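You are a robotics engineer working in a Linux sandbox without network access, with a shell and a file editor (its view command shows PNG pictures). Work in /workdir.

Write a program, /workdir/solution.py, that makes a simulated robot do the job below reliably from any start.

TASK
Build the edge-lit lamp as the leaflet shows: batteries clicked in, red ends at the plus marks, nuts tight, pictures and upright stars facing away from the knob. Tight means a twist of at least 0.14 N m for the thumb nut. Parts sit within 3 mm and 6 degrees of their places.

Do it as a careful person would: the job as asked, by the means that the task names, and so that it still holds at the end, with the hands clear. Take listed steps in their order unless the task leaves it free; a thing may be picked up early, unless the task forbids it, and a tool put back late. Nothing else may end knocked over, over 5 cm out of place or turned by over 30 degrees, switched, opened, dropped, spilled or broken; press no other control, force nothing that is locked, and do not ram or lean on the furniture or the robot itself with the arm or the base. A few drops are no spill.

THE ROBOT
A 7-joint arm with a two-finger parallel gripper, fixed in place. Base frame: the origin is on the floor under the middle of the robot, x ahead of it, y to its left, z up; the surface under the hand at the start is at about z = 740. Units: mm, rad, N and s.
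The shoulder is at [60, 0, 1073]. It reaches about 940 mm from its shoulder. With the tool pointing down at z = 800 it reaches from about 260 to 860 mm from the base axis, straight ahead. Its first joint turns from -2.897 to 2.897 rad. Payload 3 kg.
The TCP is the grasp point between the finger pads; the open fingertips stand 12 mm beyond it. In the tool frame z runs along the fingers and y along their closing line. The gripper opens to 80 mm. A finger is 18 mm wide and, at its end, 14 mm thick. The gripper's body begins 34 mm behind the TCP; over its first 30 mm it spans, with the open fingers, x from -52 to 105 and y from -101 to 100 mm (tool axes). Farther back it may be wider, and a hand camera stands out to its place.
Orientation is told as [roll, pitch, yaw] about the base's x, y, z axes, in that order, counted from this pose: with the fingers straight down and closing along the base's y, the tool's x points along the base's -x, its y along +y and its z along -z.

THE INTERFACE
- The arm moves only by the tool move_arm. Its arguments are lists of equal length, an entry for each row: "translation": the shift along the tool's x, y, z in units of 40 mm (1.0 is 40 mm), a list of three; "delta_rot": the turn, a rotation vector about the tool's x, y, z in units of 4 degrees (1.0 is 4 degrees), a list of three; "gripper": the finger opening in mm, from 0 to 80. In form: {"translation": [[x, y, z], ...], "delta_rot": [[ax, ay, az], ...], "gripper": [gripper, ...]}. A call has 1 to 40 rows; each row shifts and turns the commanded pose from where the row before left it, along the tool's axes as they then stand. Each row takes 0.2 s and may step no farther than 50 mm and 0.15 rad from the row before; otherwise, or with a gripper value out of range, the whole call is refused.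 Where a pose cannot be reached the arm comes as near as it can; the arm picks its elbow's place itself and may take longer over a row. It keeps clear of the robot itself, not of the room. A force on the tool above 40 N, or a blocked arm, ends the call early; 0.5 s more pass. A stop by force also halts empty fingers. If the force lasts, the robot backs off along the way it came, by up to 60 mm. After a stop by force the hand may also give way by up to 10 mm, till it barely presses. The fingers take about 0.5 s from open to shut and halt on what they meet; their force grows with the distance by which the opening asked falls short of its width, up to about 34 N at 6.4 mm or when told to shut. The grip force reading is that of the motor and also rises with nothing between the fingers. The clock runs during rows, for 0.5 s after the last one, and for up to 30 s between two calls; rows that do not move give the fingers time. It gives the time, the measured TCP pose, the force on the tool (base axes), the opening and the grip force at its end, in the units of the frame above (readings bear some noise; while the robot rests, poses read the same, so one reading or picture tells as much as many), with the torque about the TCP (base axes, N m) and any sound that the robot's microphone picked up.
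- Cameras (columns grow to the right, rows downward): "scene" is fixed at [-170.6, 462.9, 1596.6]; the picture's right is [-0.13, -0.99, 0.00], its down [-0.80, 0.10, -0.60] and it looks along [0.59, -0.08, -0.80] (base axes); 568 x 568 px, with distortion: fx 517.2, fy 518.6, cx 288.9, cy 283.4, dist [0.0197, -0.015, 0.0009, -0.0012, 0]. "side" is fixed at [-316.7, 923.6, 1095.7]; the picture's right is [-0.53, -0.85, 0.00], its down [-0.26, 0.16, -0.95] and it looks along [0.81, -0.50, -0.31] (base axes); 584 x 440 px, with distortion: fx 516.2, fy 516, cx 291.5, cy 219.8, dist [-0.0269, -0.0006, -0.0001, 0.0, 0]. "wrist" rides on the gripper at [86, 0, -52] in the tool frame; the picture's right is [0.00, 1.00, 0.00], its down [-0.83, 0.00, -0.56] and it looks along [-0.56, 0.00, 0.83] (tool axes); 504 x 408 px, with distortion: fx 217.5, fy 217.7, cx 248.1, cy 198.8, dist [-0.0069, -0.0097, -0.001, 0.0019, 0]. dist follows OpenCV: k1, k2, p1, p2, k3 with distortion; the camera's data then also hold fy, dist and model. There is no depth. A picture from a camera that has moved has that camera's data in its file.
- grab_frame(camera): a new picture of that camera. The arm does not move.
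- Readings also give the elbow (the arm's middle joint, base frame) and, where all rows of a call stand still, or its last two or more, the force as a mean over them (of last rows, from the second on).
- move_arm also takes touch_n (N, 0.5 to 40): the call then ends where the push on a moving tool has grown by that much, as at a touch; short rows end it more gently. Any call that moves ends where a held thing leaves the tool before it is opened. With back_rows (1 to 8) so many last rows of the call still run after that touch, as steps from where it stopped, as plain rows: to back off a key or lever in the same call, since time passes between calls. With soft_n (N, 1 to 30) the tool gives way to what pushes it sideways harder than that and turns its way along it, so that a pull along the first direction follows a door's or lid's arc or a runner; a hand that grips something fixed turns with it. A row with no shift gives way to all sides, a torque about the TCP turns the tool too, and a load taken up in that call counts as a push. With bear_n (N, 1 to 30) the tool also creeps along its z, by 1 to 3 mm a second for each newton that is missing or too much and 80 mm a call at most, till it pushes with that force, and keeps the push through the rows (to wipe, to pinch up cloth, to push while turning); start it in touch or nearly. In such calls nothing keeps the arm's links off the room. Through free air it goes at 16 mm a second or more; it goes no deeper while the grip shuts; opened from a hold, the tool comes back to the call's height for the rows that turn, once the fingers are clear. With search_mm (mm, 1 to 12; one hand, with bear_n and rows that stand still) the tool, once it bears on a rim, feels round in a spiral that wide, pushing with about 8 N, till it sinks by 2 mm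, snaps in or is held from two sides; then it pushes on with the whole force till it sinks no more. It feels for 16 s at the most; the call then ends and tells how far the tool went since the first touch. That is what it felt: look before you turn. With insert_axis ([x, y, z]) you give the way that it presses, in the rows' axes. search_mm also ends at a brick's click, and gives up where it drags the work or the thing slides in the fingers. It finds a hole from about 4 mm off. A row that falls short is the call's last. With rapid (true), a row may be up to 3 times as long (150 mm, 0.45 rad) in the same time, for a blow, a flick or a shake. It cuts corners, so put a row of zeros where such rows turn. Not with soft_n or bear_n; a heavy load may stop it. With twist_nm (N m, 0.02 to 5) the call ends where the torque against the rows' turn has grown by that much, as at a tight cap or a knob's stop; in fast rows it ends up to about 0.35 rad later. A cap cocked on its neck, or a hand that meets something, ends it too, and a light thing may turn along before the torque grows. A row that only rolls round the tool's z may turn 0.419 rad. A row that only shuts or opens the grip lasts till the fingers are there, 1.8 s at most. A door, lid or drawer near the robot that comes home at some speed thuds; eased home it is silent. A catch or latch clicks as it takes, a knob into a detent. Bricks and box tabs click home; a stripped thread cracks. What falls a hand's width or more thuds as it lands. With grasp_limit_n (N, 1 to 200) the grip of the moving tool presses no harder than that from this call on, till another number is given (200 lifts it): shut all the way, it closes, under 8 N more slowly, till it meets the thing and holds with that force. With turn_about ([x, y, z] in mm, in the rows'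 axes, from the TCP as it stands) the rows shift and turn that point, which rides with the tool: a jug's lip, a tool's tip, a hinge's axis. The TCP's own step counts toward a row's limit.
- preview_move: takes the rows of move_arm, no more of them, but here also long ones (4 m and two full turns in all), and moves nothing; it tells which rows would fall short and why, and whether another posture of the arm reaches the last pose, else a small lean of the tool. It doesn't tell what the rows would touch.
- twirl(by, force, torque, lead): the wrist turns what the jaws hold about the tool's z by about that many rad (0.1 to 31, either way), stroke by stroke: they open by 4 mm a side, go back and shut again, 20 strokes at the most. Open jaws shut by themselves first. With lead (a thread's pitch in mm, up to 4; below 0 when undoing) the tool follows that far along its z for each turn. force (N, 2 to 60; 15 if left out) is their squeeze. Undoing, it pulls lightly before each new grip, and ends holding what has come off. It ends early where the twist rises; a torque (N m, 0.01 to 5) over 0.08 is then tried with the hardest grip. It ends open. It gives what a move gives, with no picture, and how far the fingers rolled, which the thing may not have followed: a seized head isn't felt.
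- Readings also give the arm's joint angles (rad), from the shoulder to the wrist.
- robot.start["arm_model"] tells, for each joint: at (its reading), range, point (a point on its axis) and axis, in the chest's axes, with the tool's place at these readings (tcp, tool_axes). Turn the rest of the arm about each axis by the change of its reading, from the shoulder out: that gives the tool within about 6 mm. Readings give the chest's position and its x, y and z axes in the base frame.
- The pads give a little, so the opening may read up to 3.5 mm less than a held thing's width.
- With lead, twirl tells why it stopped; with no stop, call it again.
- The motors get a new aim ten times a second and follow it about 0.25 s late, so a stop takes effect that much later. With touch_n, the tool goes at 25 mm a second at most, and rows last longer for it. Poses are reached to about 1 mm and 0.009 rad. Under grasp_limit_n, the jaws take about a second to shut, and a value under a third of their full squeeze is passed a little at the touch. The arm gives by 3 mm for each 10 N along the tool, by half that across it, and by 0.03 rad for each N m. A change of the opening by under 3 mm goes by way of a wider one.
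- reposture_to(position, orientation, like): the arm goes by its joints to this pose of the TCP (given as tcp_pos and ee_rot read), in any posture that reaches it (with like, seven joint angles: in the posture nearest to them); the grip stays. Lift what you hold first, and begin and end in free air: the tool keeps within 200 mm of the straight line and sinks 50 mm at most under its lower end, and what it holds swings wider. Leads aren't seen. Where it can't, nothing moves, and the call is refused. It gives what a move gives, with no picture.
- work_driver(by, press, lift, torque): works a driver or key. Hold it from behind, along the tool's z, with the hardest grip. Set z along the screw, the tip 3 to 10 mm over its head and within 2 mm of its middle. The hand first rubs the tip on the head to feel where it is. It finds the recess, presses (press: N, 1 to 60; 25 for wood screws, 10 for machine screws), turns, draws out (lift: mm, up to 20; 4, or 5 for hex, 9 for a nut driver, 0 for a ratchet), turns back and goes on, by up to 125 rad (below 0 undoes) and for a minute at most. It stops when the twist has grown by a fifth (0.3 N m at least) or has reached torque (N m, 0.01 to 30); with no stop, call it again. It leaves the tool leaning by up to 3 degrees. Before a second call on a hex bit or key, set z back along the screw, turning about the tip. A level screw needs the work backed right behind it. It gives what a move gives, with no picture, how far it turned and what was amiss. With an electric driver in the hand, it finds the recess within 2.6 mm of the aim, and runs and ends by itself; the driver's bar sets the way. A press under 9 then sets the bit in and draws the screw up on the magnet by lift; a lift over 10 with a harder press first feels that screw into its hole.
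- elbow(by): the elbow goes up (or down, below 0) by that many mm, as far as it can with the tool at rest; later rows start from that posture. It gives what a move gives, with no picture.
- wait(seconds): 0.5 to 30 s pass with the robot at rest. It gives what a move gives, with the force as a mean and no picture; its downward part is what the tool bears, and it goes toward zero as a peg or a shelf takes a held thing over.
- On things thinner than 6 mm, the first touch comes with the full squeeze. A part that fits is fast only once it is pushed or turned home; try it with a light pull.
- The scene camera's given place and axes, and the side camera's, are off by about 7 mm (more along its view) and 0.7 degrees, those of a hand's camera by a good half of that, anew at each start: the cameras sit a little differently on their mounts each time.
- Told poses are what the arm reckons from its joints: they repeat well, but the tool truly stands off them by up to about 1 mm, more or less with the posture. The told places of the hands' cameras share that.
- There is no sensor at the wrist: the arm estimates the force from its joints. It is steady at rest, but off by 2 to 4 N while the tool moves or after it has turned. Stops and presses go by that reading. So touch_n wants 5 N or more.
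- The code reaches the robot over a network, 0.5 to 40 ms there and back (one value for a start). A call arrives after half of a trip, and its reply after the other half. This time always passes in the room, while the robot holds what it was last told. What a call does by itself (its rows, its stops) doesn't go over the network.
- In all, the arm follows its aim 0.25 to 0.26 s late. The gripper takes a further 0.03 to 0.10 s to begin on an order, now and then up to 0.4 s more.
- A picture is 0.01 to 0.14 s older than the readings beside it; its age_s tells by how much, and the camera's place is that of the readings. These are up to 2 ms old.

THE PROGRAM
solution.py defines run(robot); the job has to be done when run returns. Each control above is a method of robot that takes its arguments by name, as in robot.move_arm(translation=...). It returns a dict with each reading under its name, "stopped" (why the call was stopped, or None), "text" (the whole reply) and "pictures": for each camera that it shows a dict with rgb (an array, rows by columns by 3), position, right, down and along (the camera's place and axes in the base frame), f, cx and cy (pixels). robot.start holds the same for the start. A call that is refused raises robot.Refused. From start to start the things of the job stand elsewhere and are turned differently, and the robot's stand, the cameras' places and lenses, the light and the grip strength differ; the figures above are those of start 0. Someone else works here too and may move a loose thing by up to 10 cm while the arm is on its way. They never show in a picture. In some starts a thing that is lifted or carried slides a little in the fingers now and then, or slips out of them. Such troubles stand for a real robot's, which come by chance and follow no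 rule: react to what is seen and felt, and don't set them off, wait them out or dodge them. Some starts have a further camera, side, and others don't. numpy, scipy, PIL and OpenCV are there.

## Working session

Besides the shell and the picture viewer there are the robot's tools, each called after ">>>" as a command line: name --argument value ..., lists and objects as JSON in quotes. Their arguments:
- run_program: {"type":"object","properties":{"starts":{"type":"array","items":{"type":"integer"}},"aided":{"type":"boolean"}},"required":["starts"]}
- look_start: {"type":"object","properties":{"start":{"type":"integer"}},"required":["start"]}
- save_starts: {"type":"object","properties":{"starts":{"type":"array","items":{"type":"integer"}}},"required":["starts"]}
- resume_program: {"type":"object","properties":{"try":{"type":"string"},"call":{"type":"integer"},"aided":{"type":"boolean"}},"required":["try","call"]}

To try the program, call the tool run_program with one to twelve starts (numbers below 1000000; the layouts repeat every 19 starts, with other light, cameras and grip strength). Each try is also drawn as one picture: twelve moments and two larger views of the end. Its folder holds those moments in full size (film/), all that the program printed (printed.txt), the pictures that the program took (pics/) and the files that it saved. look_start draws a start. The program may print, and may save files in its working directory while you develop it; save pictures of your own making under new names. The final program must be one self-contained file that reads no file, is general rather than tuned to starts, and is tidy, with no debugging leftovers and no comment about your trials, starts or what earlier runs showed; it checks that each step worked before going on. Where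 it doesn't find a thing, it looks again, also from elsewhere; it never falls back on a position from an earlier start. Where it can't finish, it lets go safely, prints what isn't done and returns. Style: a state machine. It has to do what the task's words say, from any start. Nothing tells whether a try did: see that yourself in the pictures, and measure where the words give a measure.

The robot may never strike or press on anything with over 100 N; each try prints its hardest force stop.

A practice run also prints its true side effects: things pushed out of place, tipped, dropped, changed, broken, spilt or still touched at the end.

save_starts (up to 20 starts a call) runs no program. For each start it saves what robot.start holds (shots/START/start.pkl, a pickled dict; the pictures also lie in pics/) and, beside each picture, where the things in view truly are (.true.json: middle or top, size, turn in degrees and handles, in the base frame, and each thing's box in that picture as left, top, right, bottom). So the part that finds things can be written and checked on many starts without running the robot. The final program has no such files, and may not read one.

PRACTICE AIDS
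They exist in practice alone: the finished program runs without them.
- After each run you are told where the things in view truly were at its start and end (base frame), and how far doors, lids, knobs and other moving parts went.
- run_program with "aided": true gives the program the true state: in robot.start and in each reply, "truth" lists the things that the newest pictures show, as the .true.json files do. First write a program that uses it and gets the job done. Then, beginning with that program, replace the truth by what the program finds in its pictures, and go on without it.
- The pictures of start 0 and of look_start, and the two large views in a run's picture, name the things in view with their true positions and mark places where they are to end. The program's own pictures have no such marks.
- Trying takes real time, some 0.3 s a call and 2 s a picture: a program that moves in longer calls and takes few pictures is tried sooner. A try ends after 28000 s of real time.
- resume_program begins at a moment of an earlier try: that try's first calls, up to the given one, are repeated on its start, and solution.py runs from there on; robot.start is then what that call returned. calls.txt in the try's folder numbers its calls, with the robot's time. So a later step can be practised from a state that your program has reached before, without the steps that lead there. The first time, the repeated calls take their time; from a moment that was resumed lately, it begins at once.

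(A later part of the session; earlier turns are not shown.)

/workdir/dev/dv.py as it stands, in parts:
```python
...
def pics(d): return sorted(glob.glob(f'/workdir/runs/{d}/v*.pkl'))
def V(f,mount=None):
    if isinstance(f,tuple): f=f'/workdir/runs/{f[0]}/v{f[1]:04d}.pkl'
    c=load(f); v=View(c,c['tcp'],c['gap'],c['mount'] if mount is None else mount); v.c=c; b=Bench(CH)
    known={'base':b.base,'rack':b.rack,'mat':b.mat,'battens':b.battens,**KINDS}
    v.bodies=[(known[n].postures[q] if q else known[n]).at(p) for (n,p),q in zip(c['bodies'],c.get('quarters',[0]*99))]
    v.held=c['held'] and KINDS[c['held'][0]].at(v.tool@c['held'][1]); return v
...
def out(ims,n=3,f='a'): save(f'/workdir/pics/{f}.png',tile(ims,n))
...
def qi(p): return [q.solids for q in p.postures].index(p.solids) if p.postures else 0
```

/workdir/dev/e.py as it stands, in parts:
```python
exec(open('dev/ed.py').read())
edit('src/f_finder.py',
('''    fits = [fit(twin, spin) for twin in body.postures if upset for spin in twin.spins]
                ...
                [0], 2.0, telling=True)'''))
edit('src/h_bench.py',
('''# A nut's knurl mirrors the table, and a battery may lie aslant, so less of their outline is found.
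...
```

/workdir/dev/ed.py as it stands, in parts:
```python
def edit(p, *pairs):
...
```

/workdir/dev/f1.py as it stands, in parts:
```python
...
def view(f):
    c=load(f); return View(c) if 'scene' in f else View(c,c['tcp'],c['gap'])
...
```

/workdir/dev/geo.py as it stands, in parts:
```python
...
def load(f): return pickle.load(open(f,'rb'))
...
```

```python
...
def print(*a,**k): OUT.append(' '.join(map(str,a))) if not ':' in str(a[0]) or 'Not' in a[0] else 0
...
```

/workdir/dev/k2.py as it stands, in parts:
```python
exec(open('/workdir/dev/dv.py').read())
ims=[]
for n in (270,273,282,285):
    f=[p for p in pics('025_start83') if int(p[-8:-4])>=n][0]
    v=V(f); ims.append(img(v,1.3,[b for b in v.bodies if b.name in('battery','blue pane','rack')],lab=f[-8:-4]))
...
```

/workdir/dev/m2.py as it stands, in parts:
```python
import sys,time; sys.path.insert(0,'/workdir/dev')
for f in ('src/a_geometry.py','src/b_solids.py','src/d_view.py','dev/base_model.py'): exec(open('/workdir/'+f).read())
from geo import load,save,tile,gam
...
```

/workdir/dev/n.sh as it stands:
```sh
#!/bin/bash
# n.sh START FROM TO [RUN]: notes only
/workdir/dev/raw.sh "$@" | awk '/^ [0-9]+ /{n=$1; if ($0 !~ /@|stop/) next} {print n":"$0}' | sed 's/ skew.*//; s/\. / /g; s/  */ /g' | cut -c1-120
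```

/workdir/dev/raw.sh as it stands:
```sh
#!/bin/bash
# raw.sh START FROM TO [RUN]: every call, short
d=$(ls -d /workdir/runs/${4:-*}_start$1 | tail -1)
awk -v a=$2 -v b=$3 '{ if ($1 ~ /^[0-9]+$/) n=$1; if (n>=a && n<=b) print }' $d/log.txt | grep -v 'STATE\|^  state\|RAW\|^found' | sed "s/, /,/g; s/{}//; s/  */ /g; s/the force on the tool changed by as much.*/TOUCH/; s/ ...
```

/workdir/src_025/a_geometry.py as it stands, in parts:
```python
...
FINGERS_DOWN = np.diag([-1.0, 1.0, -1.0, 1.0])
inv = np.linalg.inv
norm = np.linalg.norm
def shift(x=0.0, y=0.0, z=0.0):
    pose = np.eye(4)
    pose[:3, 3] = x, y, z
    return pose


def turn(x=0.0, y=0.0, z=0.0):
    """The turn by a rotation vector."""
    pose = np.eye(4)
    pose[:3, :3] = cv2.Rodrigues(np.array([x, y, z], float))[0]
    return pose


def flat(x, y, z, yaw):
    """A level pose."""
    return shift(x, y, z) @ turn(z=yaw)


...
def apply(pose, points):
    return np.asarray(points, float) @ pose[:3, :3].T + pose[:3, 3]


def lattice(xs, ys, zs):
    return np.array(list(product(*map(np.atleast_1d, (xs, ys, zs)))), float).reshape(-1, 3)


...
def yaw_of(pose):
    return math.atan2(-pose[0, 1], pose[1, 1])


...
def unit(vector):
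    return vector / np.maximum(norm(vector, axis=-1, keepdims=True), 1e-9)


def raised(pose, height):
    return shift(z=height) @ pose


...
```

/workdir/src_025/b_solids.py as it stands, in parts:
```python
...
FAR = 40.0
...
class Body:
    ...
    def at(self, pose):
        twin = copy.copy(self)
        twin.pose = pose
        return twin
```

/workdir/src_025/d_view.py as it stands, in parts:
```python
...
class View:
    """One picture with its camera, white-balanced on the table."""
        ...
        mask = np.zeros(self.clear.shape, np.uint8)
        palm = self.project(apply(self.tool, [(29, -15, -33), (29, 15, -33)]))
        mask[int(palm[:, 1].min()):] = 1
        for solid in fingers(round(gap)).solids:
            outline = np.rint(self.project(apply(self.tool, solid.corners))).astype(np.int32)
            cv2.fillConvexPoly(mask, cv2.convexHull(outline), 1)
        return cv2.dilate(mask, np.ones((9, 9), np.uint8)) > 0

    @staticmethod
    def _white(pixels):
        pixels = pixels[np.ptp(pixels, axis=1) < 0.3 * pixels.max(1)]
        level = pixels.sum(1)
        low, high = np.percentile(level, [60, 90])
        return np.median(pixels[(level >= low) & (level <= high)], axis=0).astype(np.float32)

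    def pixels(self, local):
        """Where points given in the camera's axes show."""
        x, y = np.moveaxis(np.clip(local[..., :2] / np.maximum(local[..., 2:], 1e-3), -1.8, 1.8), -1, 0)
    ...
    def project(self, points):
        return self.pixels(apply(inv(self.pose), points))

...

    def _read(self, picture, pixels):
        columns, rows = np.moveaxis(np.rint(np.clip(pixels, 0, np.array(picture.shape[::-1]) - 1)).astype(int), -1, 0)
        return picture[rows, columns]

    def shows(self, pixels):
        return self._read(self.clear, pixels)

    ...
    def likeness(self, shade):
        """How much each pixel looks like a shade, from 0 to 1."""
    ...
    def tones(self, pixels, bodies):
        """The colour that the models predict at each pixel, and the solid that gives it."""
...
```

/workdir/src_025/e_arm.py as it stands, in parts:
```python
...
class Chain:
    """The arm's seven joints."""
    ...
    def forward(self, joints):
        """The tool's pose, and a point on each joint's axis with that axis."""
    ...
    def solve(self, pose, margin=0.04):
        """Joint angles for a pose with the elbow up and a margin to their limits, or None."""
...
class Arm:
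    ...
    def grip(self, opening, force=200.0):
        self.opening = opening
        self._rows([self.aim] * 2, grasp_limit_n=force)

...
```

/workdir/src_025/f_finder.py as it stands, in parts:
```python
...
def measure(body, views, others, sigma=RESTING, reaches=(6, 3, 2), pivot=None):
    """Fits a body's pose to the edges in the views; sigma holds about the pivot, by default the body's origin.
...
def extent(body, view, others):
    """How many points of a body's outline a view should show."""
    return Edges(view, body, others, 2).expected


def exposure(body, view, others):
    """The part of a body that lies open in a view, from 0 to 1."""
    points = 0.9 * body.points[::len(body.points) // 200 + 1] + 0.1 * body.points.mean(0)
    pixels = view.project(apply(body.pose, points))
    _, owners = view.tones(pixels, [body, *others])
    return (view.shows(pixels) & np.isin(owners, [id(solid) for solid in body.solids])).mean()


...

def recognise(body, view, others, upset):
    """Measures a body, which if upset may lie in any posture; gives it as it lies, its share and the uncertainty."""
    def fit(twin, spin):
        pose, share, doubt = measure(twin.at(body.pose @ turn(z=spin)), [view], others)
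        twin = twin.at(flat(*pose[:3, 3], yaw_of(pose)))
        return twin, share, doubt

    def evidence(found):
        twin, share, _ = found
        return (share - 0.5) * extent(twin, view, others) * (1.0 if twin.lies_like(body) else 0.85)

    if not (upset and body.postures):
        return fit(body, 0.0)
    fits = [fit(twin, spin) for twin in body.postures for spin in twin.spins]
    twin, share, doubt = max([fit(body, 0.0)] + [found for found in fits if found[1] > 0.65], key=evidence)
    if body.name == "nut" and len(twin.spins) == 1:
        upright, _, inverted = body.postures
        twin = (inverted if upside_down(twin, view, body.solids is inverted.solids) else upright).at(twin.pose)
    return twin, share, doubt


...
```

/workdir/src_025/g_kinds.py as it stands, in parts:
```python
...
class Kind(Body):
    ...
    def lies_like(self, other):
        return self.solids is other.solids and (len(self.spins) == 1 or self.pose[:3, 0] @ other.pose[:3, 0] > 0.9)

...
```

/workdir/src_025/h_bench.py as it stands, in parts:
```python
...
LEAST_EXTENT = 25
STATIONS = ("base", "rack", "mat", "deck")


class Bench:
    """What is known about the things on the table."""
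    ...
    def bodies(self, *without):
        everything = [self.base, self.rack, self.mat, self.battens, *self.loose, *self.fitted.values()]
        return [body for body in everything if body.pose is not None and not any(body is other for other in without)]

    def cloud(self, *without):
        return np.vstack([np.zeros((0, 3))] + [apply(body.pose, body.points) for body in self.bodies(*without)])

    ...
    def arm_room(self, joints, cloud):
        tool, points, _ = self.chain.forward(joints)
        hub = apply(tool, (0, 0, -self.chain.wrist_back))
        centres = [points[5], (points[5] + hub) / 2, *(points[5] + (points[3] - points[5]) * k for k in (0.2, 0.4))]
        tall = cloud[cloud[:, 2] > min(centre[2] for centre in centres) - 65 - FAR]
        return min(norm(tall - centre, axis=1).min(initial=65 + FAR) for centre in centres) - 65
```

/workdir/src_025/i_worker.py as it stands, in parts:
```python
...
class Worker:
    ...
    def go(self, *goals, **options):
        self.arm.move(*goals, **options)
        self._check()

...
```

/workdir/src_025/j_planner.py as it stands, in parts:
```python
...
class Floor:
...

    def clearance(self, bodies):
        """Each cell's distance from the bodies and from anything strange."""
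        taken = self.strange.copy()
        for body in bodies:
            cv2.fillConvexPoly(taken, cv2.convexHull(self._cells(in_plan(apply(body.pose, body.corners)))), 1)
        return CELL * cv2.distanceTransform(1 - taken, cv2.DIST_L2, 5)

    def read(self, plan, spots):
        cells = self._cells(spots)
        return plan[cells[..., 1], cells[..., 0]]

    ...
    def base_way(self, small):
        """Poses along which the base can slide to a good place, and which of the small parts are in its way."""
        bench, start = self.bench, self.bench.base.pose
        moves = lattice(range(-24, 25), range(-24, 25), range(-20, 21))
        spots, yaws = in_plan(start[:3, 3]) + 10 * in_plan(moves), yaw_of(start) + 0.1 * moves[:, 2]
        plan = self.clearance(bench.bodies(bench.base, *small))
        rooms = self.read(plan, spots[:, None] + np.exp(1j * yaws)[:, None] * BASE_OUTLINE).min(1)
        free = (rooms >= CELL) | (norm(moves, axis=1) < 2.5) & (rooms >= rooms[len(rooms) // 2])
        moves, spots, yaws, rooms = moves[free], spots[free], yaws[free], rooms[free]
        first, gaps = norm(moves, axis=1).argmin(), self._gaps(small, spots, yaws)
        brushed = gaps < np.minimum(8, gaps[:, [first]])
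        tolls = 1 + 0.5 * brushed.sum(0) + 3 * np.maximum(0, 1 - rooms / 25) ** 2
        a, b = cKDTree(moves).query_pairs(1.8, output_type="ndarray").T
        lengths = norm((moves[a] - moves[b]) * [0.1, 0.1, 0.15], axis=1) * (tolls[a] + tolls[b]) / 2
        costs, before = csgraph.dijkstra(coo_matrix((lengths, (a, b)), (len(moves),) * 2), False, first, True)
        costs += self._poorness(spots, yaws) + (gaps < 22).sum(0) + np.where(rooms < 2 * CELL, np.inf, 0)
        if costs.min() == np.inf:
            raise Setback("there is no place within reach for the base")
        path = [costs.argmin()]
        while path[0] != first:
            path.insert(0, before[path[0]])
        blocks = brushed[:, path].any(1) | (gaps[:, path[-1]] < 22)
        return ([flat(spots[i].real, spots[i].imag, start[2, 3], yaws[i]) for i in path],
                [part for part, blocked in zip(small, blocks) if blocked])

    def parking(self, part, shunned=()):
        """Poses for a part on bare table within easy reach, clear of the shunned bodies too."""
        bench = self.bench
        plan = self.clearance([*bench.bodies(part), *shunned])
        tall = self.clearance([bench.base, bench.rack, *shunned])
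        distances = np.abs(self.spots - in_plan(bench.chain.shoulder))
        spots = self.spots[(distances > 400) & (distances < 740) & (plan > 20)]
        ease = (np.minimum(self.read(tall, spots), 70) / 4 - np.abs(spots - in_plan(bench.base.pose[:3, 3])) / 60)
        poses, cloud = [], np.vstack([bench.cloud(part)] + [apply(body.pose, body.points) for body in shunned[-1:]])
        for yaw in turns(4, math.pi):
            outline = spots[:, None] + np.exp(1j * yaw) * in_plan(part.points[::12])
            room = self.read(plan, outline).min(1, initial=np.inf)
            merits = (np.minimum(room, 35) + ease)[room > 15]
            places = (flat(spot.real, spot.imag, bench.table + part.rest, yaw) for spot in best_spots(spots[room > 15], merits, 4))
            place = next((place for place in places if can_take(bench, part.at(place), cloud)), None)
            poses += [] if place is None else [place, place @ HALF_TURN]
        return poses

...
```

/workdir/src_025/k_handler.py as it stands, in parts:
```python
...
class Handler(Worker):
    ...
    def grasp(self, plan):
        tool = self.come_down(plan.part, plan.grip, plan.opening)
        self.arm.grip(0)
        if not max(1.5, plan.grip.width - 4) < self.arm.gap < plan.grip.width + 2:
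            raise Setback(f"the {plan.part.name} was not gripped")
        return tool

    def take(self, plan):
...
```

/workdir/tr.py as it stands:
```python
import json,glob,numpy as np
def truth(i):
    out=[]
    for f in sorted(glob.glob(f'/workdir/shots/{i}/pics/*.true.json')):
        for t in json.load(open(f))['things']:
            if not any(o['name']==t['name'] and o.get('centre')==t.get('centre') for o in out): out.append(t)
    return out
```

View /workdir/pics/a.png

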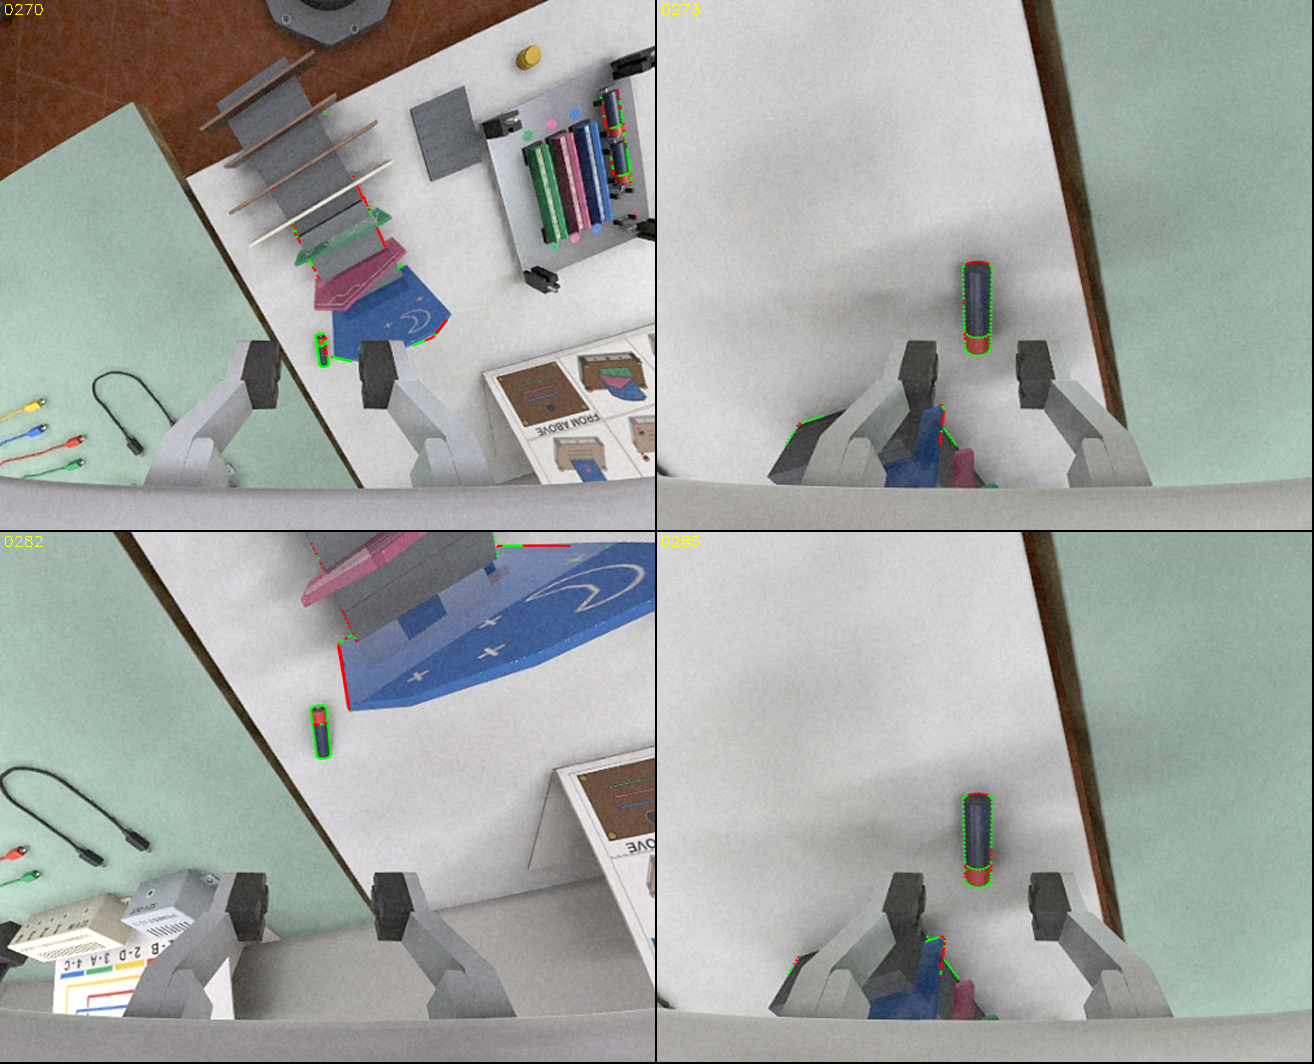

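```bash
cd /workdir; grep -B3 -A1 'leant' runs/021_start64/log.txt | cut -c1-170; grep -n 'leant' runs/025_start83/log.txt | head -2 | cut -c1-130; cat > dev/k3.py <<'EOF'
exec(open('/workdir/dev/dv.py').read())
import re
def probe(run,n):
    L=[l for l in open(f'/workdir/runs/{run}/log.txt') if l.startswith(f'  {n} t')][0]
    p,r=[eval(x) for x in re.findall(r'\[[^\]]*\]',L[L.index('}'):])[:2]]
    pose=shift(*p)@turn(z=r[2])@turn(y=r[1])@turn(x=r[0])@FINGERS_DOWN
    f=[q for q in pics(run) if int(q[-8:-4])<=n][-1]; v=V(f); j=CH.solve(pose); tool,pts,ax=CH.forward(j)
    B=Bench(CH); cloud=np.vstack([apply(b.pose,b.points) for b in v.bodies])
    z=ax[4]*np.sign(ax[4]@(pts[5]-pts[3])); y=ax[5]; x=np.cross(y,z); F=np.eye(4); F[:3]=np.c_[x,y,z,pts[5]]
    print(run,n,'joints',j,'room',round(B.arm_room(j,cloud),1),'wrist',pts[5],'y',y,'z',z)
    for b in v.bodies:
        if 'pane' in b.name and 'panel' not in b.name:
            c=apply(inv(F)@b.pose,np.unique(b.corners*[1,0,1],axis=0)); print('  ',b.name,[q.round().tolist() for q in c if np.hypot(q[0],q[1])<170])
probe('025_start83',275)
for l in open('/workdir/runs/021_start64/log.txt'):
    if 'leant' in l: probe('021_start64',int(l.split()[0])); break
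print(CH.points,CH.axes,CH.rest)
EOF
python dev/k3.py
```

```text
  283 picture
 seen battery [ -0.8  -0.4   0.1  -0.   -0.5 -10.2] 0.99
  284 t543.7 move 5 {} [828.4, 295.8, 776.3] [0.003, 0.199, -2.671] F[-0.2, -3.4, -1.3] T[0.35, -0.13, 0.02] g28.1/0.1 
  285 t545.6 move 7 {'touch_n': 8.0} [831.1, 298.1, 762.8] [0.0, 0.213, -2.674] F[-2.6, 1.7, -0.7] T[-0.33, -0.32, 0.06] g28.1/0.0 the forearm leant on something, up to 2
  286 t546.7 move 2 {'grasp_limit_n': 200.0} [830.6, 299.2, 761.8] [-0.005, 0.208, -2.674] F[-1.2, 1.0, -0.6] T[-0.25, -0.18, 0.06] g12.7/28.1 the forearm leant on someth
  287 t548.2 move 5 {} [828.9, 295.7, 789.0] [-0.004, 0.197, -2.674] F[-0.6, 1.3, 0.3] T[-0.22, -0.05, -0.03] g12.7/28.4 the forearm leant on something, up to 22 N
STATE PARK
418:  275 t497.0 move 6 {'touch_n': 8.0} [829.3, 296.2, 761.6] [-0.002, 0.206, -2.679] F[0.1, -1.0, -1.5] T[-0.01, 0.04, 0.04] g27
419:  276 t498.1 move 3 {'touch_n': 8.0} [830.2, 297.1, 762.0] [-0.003, 0.211, -2.681] F[-1.5, 0.3, -0.4] T[-0.01, -0.18, -0.01] g
025_start83 275 joints [ 0.36  1.3   0.    0.83  0.03  0.81 -3.26] room 12.0 wrist [710.45 247.85 946.46] y [-0.34  0.94  0.03] z [ 0.79  0.3  -0.53]
   green pane [[151.0, 67.0, -11.0], [141.0, 39.0, 3.0], [136.0, 0.0, 27.0], [138.0, -33.0, 52.0]]
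   pink pane [[75.0, 21.0, 36.0], [166.0, -11.0, 113.0], [93.0, -9.0, 68.0]]
   blue pane [[63.0, 114.0, 23.0], [46.0, 99.0, 23.0], [34.0, 65.0, 40.0], [34.0, 35.0, 62.0], [146.0, 11.0, 145.0], [46.0, 14.0, 83.0]]
021_start64 285 joints [ 0.36  1.3   0.    0.81  0.03  0.81 -3.26] room 12.1 wrist [711.07 249.17 946.74] y [-0.34  0.94  0.03] z [ 0.8   0.31 -0.52]
   green pane [[150.0, 68.0, -11.0], [141.0, 40.0, 3.0], [136.0, 1.0, 27.0], [138.0, -32.0, 51.0]]
   pink pane [[75.0, 21.0, 36.0], [166.0, -11.0, 112.0], [93.0, -9.0, 68.0]]
   blue pane [[62.0, 114.0, 24.0], [45.0, 99.0, 24.0], [34.0, 65.0, 41.0], [34.0, 34.0, 62.0], [147.0, 11.0, 145.0], [46.0, 14.0, 83.0]]
[[  59.9    0.1 1073. ]
 [  59.9    0.1 1073. ]
 [   8.2  -28.2 1383.5]
 [  79.3   10.7 1398.8]
 [ 392.1  181.9 1234.3]
 [ 392.1  181.9 1234.3]
 [ 469.2  224.1 1127.1]] [[ 0.    0.    1.  ]
 [-0.48  0.88  0.  ]
 [-0.16 -0.09  0.98]
 [-0.48  0.88  0.  ]
 [ 0.7   0.38 -0.6 ]
 [-0.48  0.88  0.  ]
 [-0.   -0.   -1.  ]] [ 0.5  -0.19 -0.    2.4   0.    0.93  0.5 ]
```

```bash
cd /workdir; cat > dev/k4.py <<'EOF'
exec(open('/workdir/dev/dv.py').read())
ims=[]
for i,cam in ((0,'scene'),(0,'side'),(3,'scene')):
    s=load(f'/workdir/shots/{i}/start.pkl')
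    if cam not in s['pictures']: continue
    v=View(s['pictures'][cam]); ch=Chain(s); tool,pts,ax=ch.forward(np.array(s['joint angles']))
    im=np.ascontiguousarray(s['pictures'][cam]['rgb']); c=v.project(pts[5:6])[0]; k=3
    im=cv2.resize(im,None,fx=k,fy=k,interpolation=cv2.INTER_CUBIC); back=unit(pts[3]-pts[5])
    for y,z,r in ((0,0,65),(45,0,57),(85,0,57),(80,70,45),(65,140,45),(0,78,65),(0,157,65)):
        p=pts[5]+y*ax[5]+z*(-ax[4]); q=v.project(p[None])[0]; d=apply(inv(v.pose),p)[2]
        cv2.circle(im,tuple(int(a) for a in q*k),int(k*r*v.focal[0]/d),(255,0,0) if y else (0,160,0),1,cv2.LINE_AA)
    x0,y0=[int(max(0,a*k-280)) for a in c]; im=im[y0:y0+560,x0:x0+560]; pad=np.zeros((560,560,3),np.uint8); pad[:im.shape[0],:im.shape[1]]=im; ims.append(pad)
out(ims,3)
EOF
python dev/k4.py
```

```text
(no output)
```

View /workdir/pics/a.png

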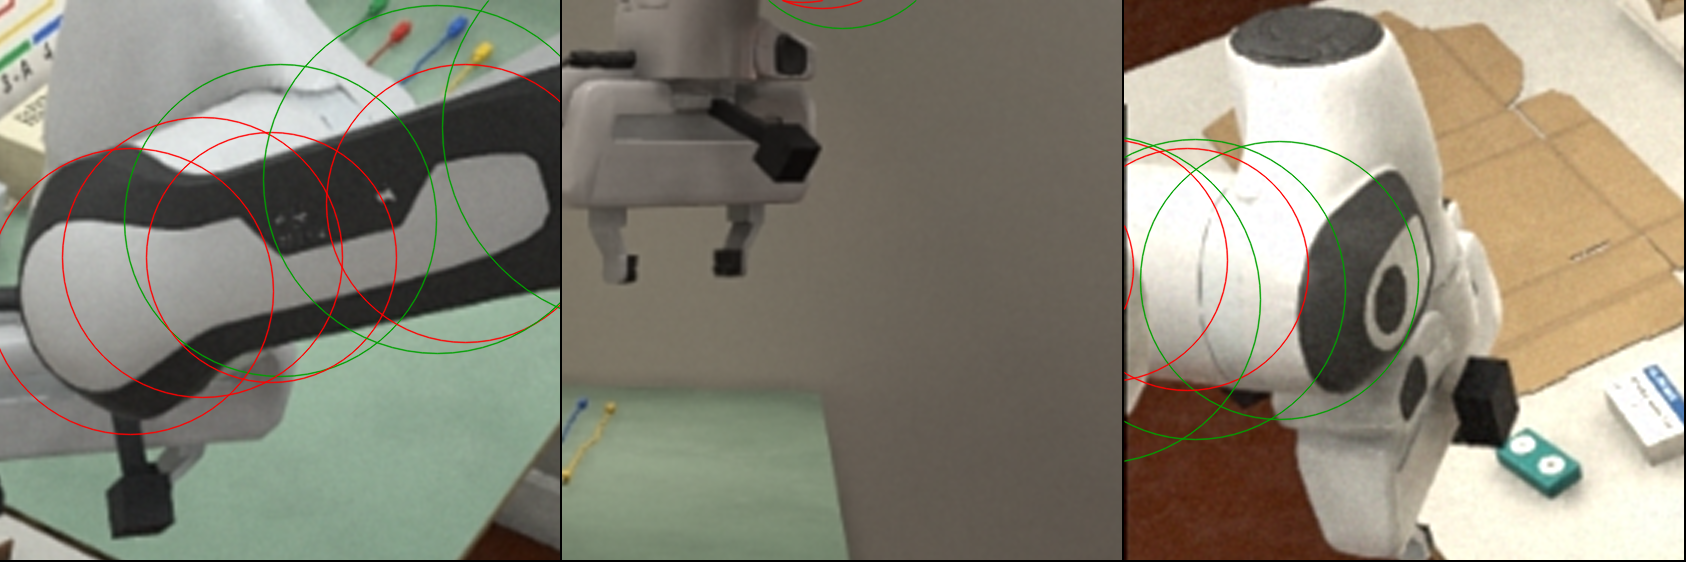

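```bash
cd /workdir; f(){ n=$(grep -B30 "$2" runs/025_start$1/log.txt | grep -o '^  [0-9]* ' | tail -1); echo "== $1 $2 @$n"; dev/raw.sh $1 $((n-$3)) $((n+$4)) 025 | grep -v 'SEATED\|picture' | cut -c1-135; }; f 79 'met something' 4 2; f 82 'not gripped' 5 2; f 73 'did not go in' 6 0; f 72 'not felt under' 5 14; f 71 'nut is not' 1 6; grep -n 'above 40\|force on the tool' runs/025_start{79,82}/log.txt | grep -v 'changed by' | cut -c1-200
```

```text
== 79 met something @  175 
 171 m 3 [582.4,489.8,796.7] [0.001,-0.001,-0.62] F[-1.3,0.5,1.8] g17.6/0.1 
 seen battery [-0.7 8.8 -0.1 0. 0.1 7.7] 0.78
 173 m 5 [578.1,482.0,773.8] [0.001,-0.001,-0.62] F[-0.4,1.5,1.1] g27.7/0.2 
 174 m 6 {8.0} [578.7,482.6,765.9] [0.001,-0.001,-0.62] F[0.9,-0.1,1.4] g27.7/0.0 @ 6:TOUCH
 175 m 12 {8.0} [579.1,482.6,765.9] [0.001,-0.001,-0.62] F[0.0,-0.5,-1.3] g27.7/0.0 @ 5:TOUCH
SETBACK the fingers met something on the way down to the battery
 176 m 2 GRIP [578.0,482.3,765.9] [0.002,-0.002,-0.618] F[0.7,-0.6,-1.5] g39.8/0.1 
 177 m 3 [578.4,482.7,795.3] [0.002,-0.002,-0.618] F[-1.1,-1.0,-1.8] g39.8/0.1 
== 82 not gripped @  119 
 114 m 3 [51.8,577.1,797.5] [-0.002,0.0,-1.871] F[-2.0,-1.0,0.3] g0.0/28.9 
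 seen battery [-2. 0.4 -0. -0. -0.4 0.1] 0.98
 116 m 5 [53.2,579.1,773.9] [-0.002,0.0,-1.871] F[-3.5,-1.2,2.4] g28.1/0.0 
 117 m 6 {8.0} [52.8,579.5,755.0] [-0.002,0.0,-1.871] F[0.9,0.1,-2.1] g28.1/0.1 
 118 m 3 {8.0} [52.7,578.9,753.0] [-0.002,0.0,-1.871] F[0.4,-1.2,2.3] g28.1/0.1 
 119 m 2 GRIP [52.6,578.9,753.4] [0.0,0.003,-1.871] F[-0.6,0.0,-0.6] g16.7/0.0 @ 1:the force on the tool passed its limit at 40 N (the 
SETBACK the battery was not gripped
 120 m 2 GRIP [52.5,578.9,752.9] [0.0,0.002,-1.871] F[-0.7,0.5,-0.7] g28.6/0.1 
 121 m 3 [52.6,578.9,783.4] [0.0,0.003,-1.871] F[0.4,0.1,0.0] g28.6/0.0 
== 73 did not go in @  213 
 207 repo 0 [521.1,609.1,904.5] [0.0,-0.45,2.55] F[-1.8,-0.7,-0.6] g3.1/42.4 
 208 m 9 [522.2,607.8,823.6] [-0.002,-0.448,2.548] F[0.3,-1.3,0.0] g3.1/42.2 
 seen base [-0.4 0.4 0.3 -1.1 -0.1 -0.9] 0.85
 held [-0.4 0.2 -0.1 1. 1. 1.5] 0.91
 210 m 40 [522.3,610.2,814.8] [0.003,-0.428,2.557] F[0.0,-1.0,1.3] g3.1/42.0 
 211 m 18 [522.4,607.6,813.1] [0.004,-0.448,2.546] F[-0.4,-1.0,-0.3] g3.1/42.1 
 entered [-0.5 0.4 -2.4 -2. 3. 3.5]
 212 m 19 {8.0} [522.5,608.3,812.8] [0.004,-0.443,2.545] F[-0.3,0.7,0.9] g3.1/42.2 @ 4:TOUCH
 short 32.4
 213 m 20 {8.0} [523.2,607.6,813.3] [-0.002,-0.452,2.548] F[-2.3,-0.4,1.6] g3.1/42.3 @ 4:TOUCH
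 short 32.9
SETBACK the long panel did not go in
== 72 not felt under @  551 
 546 m 3 [723.0,429.2,987.0] [-0.002,-0.002,-0.964] F[0.3,0.7,-1.7] g3.2/29.3 
 547 repo 0 [474.9,564.2,987.7] [-0.002,0.002,-0.643] F[0.6,0.7,-0.5] g3.2/29.0 
 548 m 6 [475.7,563.9,941.3] [-0.004,0.002,-0.644] F[-1.2,1.0,-0.7] g3.2/28.8 
 seen deck [ 0.1 -0.3 0.1 0. 0.3 -0.1] 0.98
 550 m 1 [471.2,557.8,940.7] [-0.002,0.002,-0.644] F[-1.6,2.0,-2.3] g3.2/29.3 
 551 m 9 {14} [471.3,557.7,925.0] [-0.004,0.002,-0.644] F[0.2,-0.4,-1.5] g3.2/29.0 
SETBACK the deck was not felt under the blue pane
 552 m 5 [471.5,557.8,963.0] [-0.004,0.002,-0.644] F[0.9,-2.1,-1.0] g3.2/28.7 
 553 repo 0 [472.6,560.2,978.7] [0.002,0.099,0.93] F[-1.2,-1.8,-3.4] g3.2/29.4 
 554 m 2 [472.6,560.2,978.5] [0.002,0.1,0.939] F[-0.7,-1.4,-3.4] g3.2/28.9 
 seen deck [0.1 0.2 0.3 0.5 0.4 0.5] 0.96
 556 repo 0 [475.2,564.1,962.2] [-0.002,0.003,-0.632] F[1.1,-0.9,-0.1] g3.2/29.2 
 557 m 3 [476.7,565.3,951.6] [0.011,0.005,-0.641] F[-0.1,-2.5,15.9] g3.2/29.3 
 seen deck [ 0. -0.3 0. 0.4 0.2 -0.1] 1.0
 559 m 1 [471.8,558.9,950.8] [0.009,0.005,-0.639] F[-0.3,-3.4,17.5] g3.0/28.7 
 560 m 9 {14} [472.7,560.4,947.7] [0.025,0.005,-0.641] F[0.3,-1.6,3.8] g3.2/29.0 @ 9:TOUCH
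 level 15.9
 561 m 1 [472.8,560.4,952.1] [0.021,0.006,-0.639] F[1.2,-1.6,-0.8] g3.2/29.0 
 562 m 2 [475.5,563.2,955.5] [-0.002,0.0,-0.641] F[1.7,-1.6,-2.1] g3.2/28.8 
 seen deck [ 0.2 0.2 -0.1 0.2 0.5 -0.2] 1.0
 held [ 1.9 -0.1 0.1 -4.9 0.1 -1.7] 0.34
 564 m 40 [472.7,567.5,949.1] [0.0,-0.03,-0.616] F[1.8,-0.9,7.1] g3.2/28.8 
 565 m 18 [475.3,564.4,948.2] [-0.002,-0.004,-0.641] F[-0.2,1.9,7.5] g3.2/29.3 
 entered [ 0.4 0.7 -4. 2. -4. 1.9]
== 71 nut is not @  29 
 28 m 3 [429.9,508.2,800.5] [0.0,-0.002,-2.102] F[-0.8,-1.2,-0.3] g0.0/20.9 
 seen nut [0. 0. 0. 0. 0. 0.] 0.0
SETBACK the nut is not where it was
 30 m 2 GRIP [429.8,508.2,800.5] [0.0,-0.002,-2.102] F[-0.6,-1.0,-0.4] g12.1/0.1 
 31 m 3 [429.4,508.7,830.2] [0.0,-0.002,-2.102] F[-0.6,-1.6,-3.1] g12.1/0.1 
 32 repo 0 [453.8,541.3,929.0] [-0.002,0.298,0.946] F[-0.8,0.8,0.5] g12.1/0.1 
 33 m 2 [453.9,541.3,929.0] [-0.002,0.298,0.948] F[-0.6,0.7,0.7] g12.1/0.2 
 found [(0,[363.0,637.0,740.0],0.0),(0,[329.0,568.0,740.0],0.0),(0,[364.0,509.0,740.0],0.0),(0,[385.0,451.0,740.0],-0.0)]
 base way [ -75.6 -80.6 0. 0. 0. 1600. ] [nut,nut,nut]
STEP 0 nut PARK cost 0.0 grip [ 0. 0. 15.] [ 0. 0. -1.] -1.0 skew [0. 0. 0.]
 35 repo 0 [328.7,568.4,814.1] [0.002,-0.002,0.009] F[1.6,0.8,1.5] g12.1/0.1 
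runs/025_start79/log.txt:314:  208 t332.2 move 2 {'grasp_limit_n': 200.0} [577.5, 482.1, 752.3] [-0.002, 0.002, -0.616] F[0.3, 1.0, -1.2] T[0.0, 0.04, 0.0] g12.9/30.7 stopped in row 1: the force on th
runs/025_start82/log.txt:175:  119 t208.9 move 2 {'grasp_limit_n': 200.0} [52.6, 578.9, 753.4] [0.0, 0.003, -1.871] F[-0.6, 0.0, -0.6] T[0.04, -0.06, -0.22] g16.7/0.0 stopped in row 1: the force on th
runs/025_start82/log.txt:263:  172 t296.0 move 2 {'grasp_limit_n': 200.0} [50.4, 579.1, 753.1] [0.002, -0.002, -1.867] F[0.8, -0.6, -0.2] T[0.15, 0.12, -0.06] g12.6/39.1 stopped in row 1: the force on
```

```bash
cd /workdir; for d in runs/01[2-9]_* runs/02[015]_*; do awk -v d=${d#runs/} '/^STEP/{s=$2" "$3" "$4} /^  [0-9]+ t/{t=$2} /SETBACK.*(not where it was)/{k=d" step "s": "$3" "$4; if(k!=last) print k, t; last=k}' $d/log.txt 2>/dev/null; done | cut -c1-80 | awk '{c[$1]++; if (c[$1]<=3) print}' | head -70
```

```text
012_start21 step 3 battery cost: battery is t211.2
012_start23 step 9 star panel: lamp is t401.0
012_start27 step 1 blue bar: blue bar t118.1
012_start29 step 1 blue bar: blue bar t171.0
016_start40 step 2 green bar: green bar t294.1
016_start41 step 1 blue bar: blue bar t377.2
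016_start43 step 0 pink bar: pink bar t84.8
016_start43 step 2 green bar: green bar t233.2
016_start46 step 10 deck cost: lamp is t468.6
018_start40 step 2 green bar: green bar t291.4
019_start40 step 2 green bar: green bar t291.4
019_start40 step 3 battery cost: battery is t556.6
020_start55 step 0 battery PARK: battery is t92.4
020_start55 step 1 blue bar: blue bar t212.5
020_start56 step 5 battery PARK: battery is t384.9
020_start57 step 0 pink bar: pink bar t198.3
020_start60 step 4 battery cost: battery is t417.9
020_start70 step 0 nut PARK: nut is t46.8
020_start70 step 13 nut PARK: nut is t927.4
020_start70 step 15 blue pane: blue pane t1570.7
021_start59 step 14 nut cost: nut is t1129.8
021_start67 step 0 nut PARK: nut is t46.7
021_start68 step 5 battery cost: battery is t266.6
021_start89 step 15 blue pane: blue pane t1298.4
025_start71 step 0 nut PARK: nut is t47.6
025_start72 step 14 nut cost: nut is t1248.9
025_start80 step 2 green bar: green bar t319.8
025_start81 step 1 blue bar: blue bar t147.5
025_start83 step 0 pink bar: lamp is t230.5
```

```bash
cd /workdir; cat > dev/k5.py <<'EOF'
import glob,pickle,numpy as np,re
for d in sorted(glob.glob('/workdir/runs/01[26]_*')+glob.glob('/workdir/runs/02[015]_*')):
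    S=sorted(glob.glob(d+'/s0*.pkl')); log=open(d+'/log.txt').read(); o=[]
    for a,b in zip(S,S[1:]):
        A,B=[pickle.load(open(f,'rb')) for f in (a,b)]
        i=log.find('  state %d\n'%int(a[-8:-4])); j=log.find('  state %d\n'%int(b[-8:-4])); seg=log[i:j]
        for k,name in ((0,'base'),(1,'rack')):
            m=np.linalg.norm((A['fixed'][k]-B['fixed'][k])[:2,3])
            if m>12 and not ('PLACE_BASE' in seg and k==0) and not (('PULL_RACK' in seg or 'RETURN_RACK' in seg) and k==1): o.append(f"{name} {m:.0f}mm@{a[-8:-4]} fitted{len(A['fitted'])}")
        if 'not where' in seg:
            for n,p in A['loose']:
                c=[np.linalg.norm((p-q)[:2,3]) for m,q in B['loose'] if m==n]
                if c and min(c)>12 and n+' is not where' in seg: o.append(f"{n} {min(c):.0f}mm@{a[-8:-4]}")
    if o: print(d[14:],o)
EOF
python dev/k5.py; dev/n.sh 83 120 140 025 | cut -c1-100; dev/n.sh 89 480 560 021 | grep -B2 -A6 'not where' | cut -c1-110
```

```text
012_start21 ['battery 66mm@0113']
012_start27 ['blue bar 88mm@0073']
012_start29 ['blue bar 91mm@0101']
016_start40 ['green bar 24mm@0166']
016_start41 ['blue bar 556mm@0226']
016_start43 ['pink bar 92mm@0053']
020_start55 ['blue bar 50mm@0121']
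020_start56 ['battery 31mm@0229']
020_start57 ['pink bar 29mm@0115']
020_start60 ['battery 19mm@0267', 'battery 17mm@0267']
020_start70 ['nut 90mm@0025', 'nut 54mm@0025', 'nut 111mm@0368', 'nut 112mm@0376']
021_start59 ['nut 335mm@0370']
021_start67 ['nut 74mm@0025']
025_start71 ['nut 66mm@0025']
025_start72 ['nut 99mm@0486']
025_start81 ['blue bar 69mm@0093']
025_start83 ['base 19mm@0118 fitted0']
122: seen pink bar [-0.5 -0.1 -0.6 0.4 1.9 2.4] 0.98
131: seen base [ 0.2 1.7 -0 0 0 -10.9] 0.08
131:SETBACK the lamp is not where it was
136: seen base [-5.5 -8.8 0 0 0 28 ] 0.13
139: seen base [ 0.3 0.2 0.1 -0.2 -0.3 0.1] 0.96
139: held [-0.3 0.2 0.7 -1.2 -8.2 0.6] 0.94
```

```bash
cd /workdir; cat > /tmp/e1.py <<'EOF'
exec(open('dev/ed.py').read())
edit('src/h_bench.py', ('''        tool, points, _ = self.chain.forward(joints)
        hub = apply(tool, (0, 0, -self.chain.wrist_back))
        centres = [points[5], (points[5] + hub) / 2, *(points[5] + (points[3] - points[5]) * k for k in (0.2, 0.4))]
        tall = cloud[cloud[:, 2] > min(centre[2] for centre in centres) - 65 - FAR]
        return min(norm(tall - centre, axis=1).min(initial=65 + FAR) for centre in centres) - 65
''', '''        """The clearance of the wrist and the forearm."""
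        tool, points, axes = self.chain.forward(joints)
        hub = apply(tool, (0, 0, -self.chain.wrist_back))
        centres = np.vstack([points[5] + FOREARM[:, :2] @ [axes[5], -axes[4]], (points[5] + hub) / 2])
        radii = np.r_[FOREARM[:, 2], FOREARM[0, 2]]
        tall = cloud[cloud[:, 2] > (centres[:, 2] - radii).min() - FAR]
        return (norm(tall[:, None] - centres, axis=2) - radii).min(initial=FAR)
'''), ('''STATIONS = ("base", "rack", "mat", "deck")
''', '''STATIONS = ("base", "rack", "mat", "deck")
# Balls round the wrist and the forearm: how far along the sixth axis and back along the fifth, and their radius.
FOREARM = np.array([(0, 0, 62), (45, 0, 58), (85, 0, 58), (80, 70, 48), (65, 140, 48), (0, 170, 62)])
'''))
edit('src/j_planner.py', ('''        plan = self.clearance([*bench.bodies(part), *shunned])
''', '''        plan = np.minimum(self.clearance(bench.bodies(part)), self.clearance(shunned, strange=0) - 17)
'''), ('''    def clearance(self, bodies):
        """Each cell's distance from the bodies and from anything strange."""
        taken = self.strange.copy()
''', '''    def clearance(self, bodies, strange=1):
        """Each cell's distance from the bodies and, as a rule, from anything strange."""
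        taken = self.strange * strange
'''))
edit('src/f_finder.py', ('''def recognise(body''', '''def coverage(body, view, others):
    """By how many pixels those that show a body's shade where it should show outnumber those that don't."""
    shade, outline = body.solids[0].shade, view.project(apply(body.pose, body.corners))
    pixels = lattice(*(np.arange(max(low, 0), min(high, size), 1.5) for low, high, size
                       in zip(outline.min(0), outline.max(0), view.clear.shape[::-1])), 0)[:, :2]
    _, owners = view.tones(pixels, [body, *others])
    pixels = pixels[view.shows(pixels) & np.isin(owners, [id(solid) for solid in body.solids if solid.shade == shade])]
    return (2 * view.read(view.likeness(shade), pixels) - 1).sum() * 1.5 ** 2


def recognise(body'''), ('''        return (share - 0.5) * extent(twin, view, others) * (1.0 if twin.lies_like(body) else 0.85)
''', '''        return ((share - 0.5) * extent(twin, view, others) * (1.0 if twin.lies_like(body) else 0.85)
                + 0.1 * coverage(twin, view, others))
'''), ('if found[1] > 0.65]', 'if found[1] > 0.55]'))
s=open('src/d_view.py').read().replace('self._read(','self.read(').replace('    def _read(self, picture, pixels):','    @staticmethod\n    def read(picture, pixels):'); open('src/d_view.py','w').write(s)
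edit('src/k_handler.py', ('''        self.arm.grip(0)
        if not max(1.5''', '''        self.arm.grip(0)
        if self.arm.stopped:
            self.go(raised(self.arm.aim, 0.8))
            self.arm.grip(0)
        if not max(1.5'''))
EOF
python /tmp/e1.py; cat > dev/k6.py <<'EOF'
exec(open('/workdir/dev/dv.py').read())
from multiprocessing import Pool
def job(f):
    v=V(f); o=[]
    for b in v.bodies:
        if b.postures and qi(b) and exposure(b,v,[x for x in v.bodies if x is not b])>.5:
            others=[x for x in v.bodies if x is not b]; r=[]
            for t in b.postures:
                for sp in t.spins:
                    p,sh,_=measure(t.at(b.pose@turn(z=sp)),[v],others); tw=t.at(flat(*p[:3,3],yaw_of(p)))
                    if sh>.5: r.append(((sh-.5)*extent(tw,v,others),.1*coverage(tw,v,others),qi(t),round(sp,1),round(sh,2)))
            r.sort(key=lambda x:-x[0]-x[1]); tw,sh,_=recognise(b,v,others,True)
            o.append(f"{f[14:25]} {f[-8:-4]} {b.name} was{qi(b)} -> {qi(tw)} {'same' if tw.lies_like(b) else 'DIFF'} "+' '.join(f'[{q},{sp}:{s} {e:.0f}+{c:.0f}]' for e,c,q,sp,s in r[:3]))
    return o
F=[f for d in ('020_start57','021_start63','022_start65','025_start80','025_start81') for f in pics(d) if any(load(f).get('quarters',[]))]
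F=[f for f in F if not('start80' in f and int(f[-8:-4])>260)]
for o in Pool(2).map(job,F):
    for l in o: print(l)
EOF
python dev/k6.py | head -70
```

```text
020_start57 0043 pink bar was3 -> 3 same [3,0.0:1.0 76+383] [2,3.1:0.62 17+316] [2,0.0:0.61 14+317]
020_start57 0058 pink bar was1 -> 1 same [1,0.0:0.99 69+76] [1,3.1:0.81 45+71]
020_start57 0061 pink bar was1 -> 1 same [1,0.0:0.96 142+147] [1,3.1:0.92 79+88]
020_start57 0076 pink bar was1 -> 1 same [1,0.0:0.83 63+67] [1,3.1:0.83 59+62]
020_start57 0080 pink bar was1 -> 1 same [1,0.0:0.96 110+405] [1,3.1:0.98 62+229] [2,3.1:0.55 4+60]
020_start57 0127 pink bar was2 -> 2 same [2,0.0:1.0 75+506] [2,3.1:1.0 75+502]
020_start57 0142 pink bar was1 -> 1 DIFF [1,3.1:0.79 49+59] [1,0.0:0.66 31+43]
020_start57 0145 pink bar was1 -> 1 same [1,0.0:0.89 125+143] [1,3.1:0.83 67+89]
020_start57 0160 pink bar was1 -> 1 same [1,0.0:0.81 62+67] [1,3.1:0.84 60+59]
020_start57 0164 pink bar was1 -> 1 same [1,0.0:0.96 110+470] [1,3.1:0.94 57+292] [2,3.1:0.55 4+66]
021_start63 0315 nut was1 -> 0 DIFF [0,0.0:0.83 10+26] [2,0.0:0.83 10+26] [1,2.6:0.76 8+24]
022_start65 0436 nut was2 -> 2 same [0,0.0:0.71 8+71] [2,0.0:0.83 12+62] [1,3.1:0.62 4+50]
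022_start65 0452 nut was1 -> 1 DIFF [1,3.1:0.76 10+13] [1,0.0:0.63 5+13] [0,0.0:0.62 3+9]
022_start65 0455 nut was1 -> 1 DIFF [1,3.1:0.75 10+60] [1,0.0:0.66 7+58]
022_start65 0461 nut was1 -> 1 same [1,0.0:0.78 12+56]
025_start80 0075 blue bar was2 -> 2 same [2,3.1:0.98 44+304] [2,0.0:0.99 44+302]
025_start80 0091 blue bar was2 -> 2 same [2,0.0:0.92 66+180] [2,3.1:0.8 51+179] [3,0.0:0.65 25+161]
025_start80 0094 blue bar was2 -> 2 same [2,3.1:1.0 75+421] [2,0.0:1.0 75+418]
025_start80 0147 green bar was2 -> 2 same [2,3.1:0.97 56+454] [2,0.0:0.93 50+458]
025_start80 0163 green bar was2 -> 2 same [2,3.1:1.0 84+166] [2,0.0:0.97 74+166]
025_start80 0166 green bar was2 -> 2 same [2,3.1:1.0 75+467] [2,0.0:1.0 75+464]
025_start80 0183 green bar was1 -> 1 DIFF [1,3.1:0.75 48+39] [1,0.0:0.74 39+26]
025_start80 0186 green bar was1 -> 1 same [1,0.0:0.95 136+120] [1,3.1:0.92 74+67]
025_start80 0202 green bar was1 -> 1 same [1,0.0:0.79 51+50] [1,3.1:0.76 44+44]
025_start80 0205 green bar was1 -> 1 same [1,0.0:0.66 51+309] [1,3.1:0.9 82+163] [2,3.1:0.58 8+16]
025_start80 0210 green bar was1 -> 1 DIFF [1,3.1:0.79 93+110] [1,0.0:0.9 80+72]
025_start80 0215 green bar was1 -> 1 same [1,0.0:0.63 43+313] [1,3.1:0.79 60+171] [2,0.0:0.58 7+14]
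025_start80 0220 green bar was1 -> 1 DIFF [1,3.1:0.8 96+109] [1,0.0:0.89 78+70]
025_start80 0225 green bar was1 -> 1 same [1,0.0:0.64 44+285] [1,3.1:0.94 89+158] [2,0.0:0.58 8+20]
025_start80 0230 green bar was1 -> 1 DIFF [1,3.1:0.87 120+108] [1,0.0:0.9 81+79]
025_start80 0235 green bar was1 -> 1 same [1,0.0:0.59 28+301] [1,3.1:0.8 61+161] [2,0.0:0.57 7+20]
025_start80 0240 green bar was1 -> 1 DIFF [1,3.1:0.72 72+101] [1,0.0:0.88 76+60]
025_start80 0256 green bar was1 -> 1 DIFF [1,3.1:0.99 74+64] [1,0.0:0.82 46+60]
025_start80 0259 green bar was1 -> 1 same [1,0.0:0.96 148+123] [1,3.1:0.89 78+77]
025_start81 0139 green bar was2 -> 2 same [2,0.0:1.0 66+562] [2,3.1:1.0 66+550]
025_start81 0155 green bar was1 -> 1 same [1,0.0:0.84 69+53] [1,3.1:0.7 30+38]
025_start81 0158 green bar was1 -> 1 same [1,0.0:1.0 142+437] [1,3.1:0.92 68+260] [2,0.0:0.58 7+63]
```

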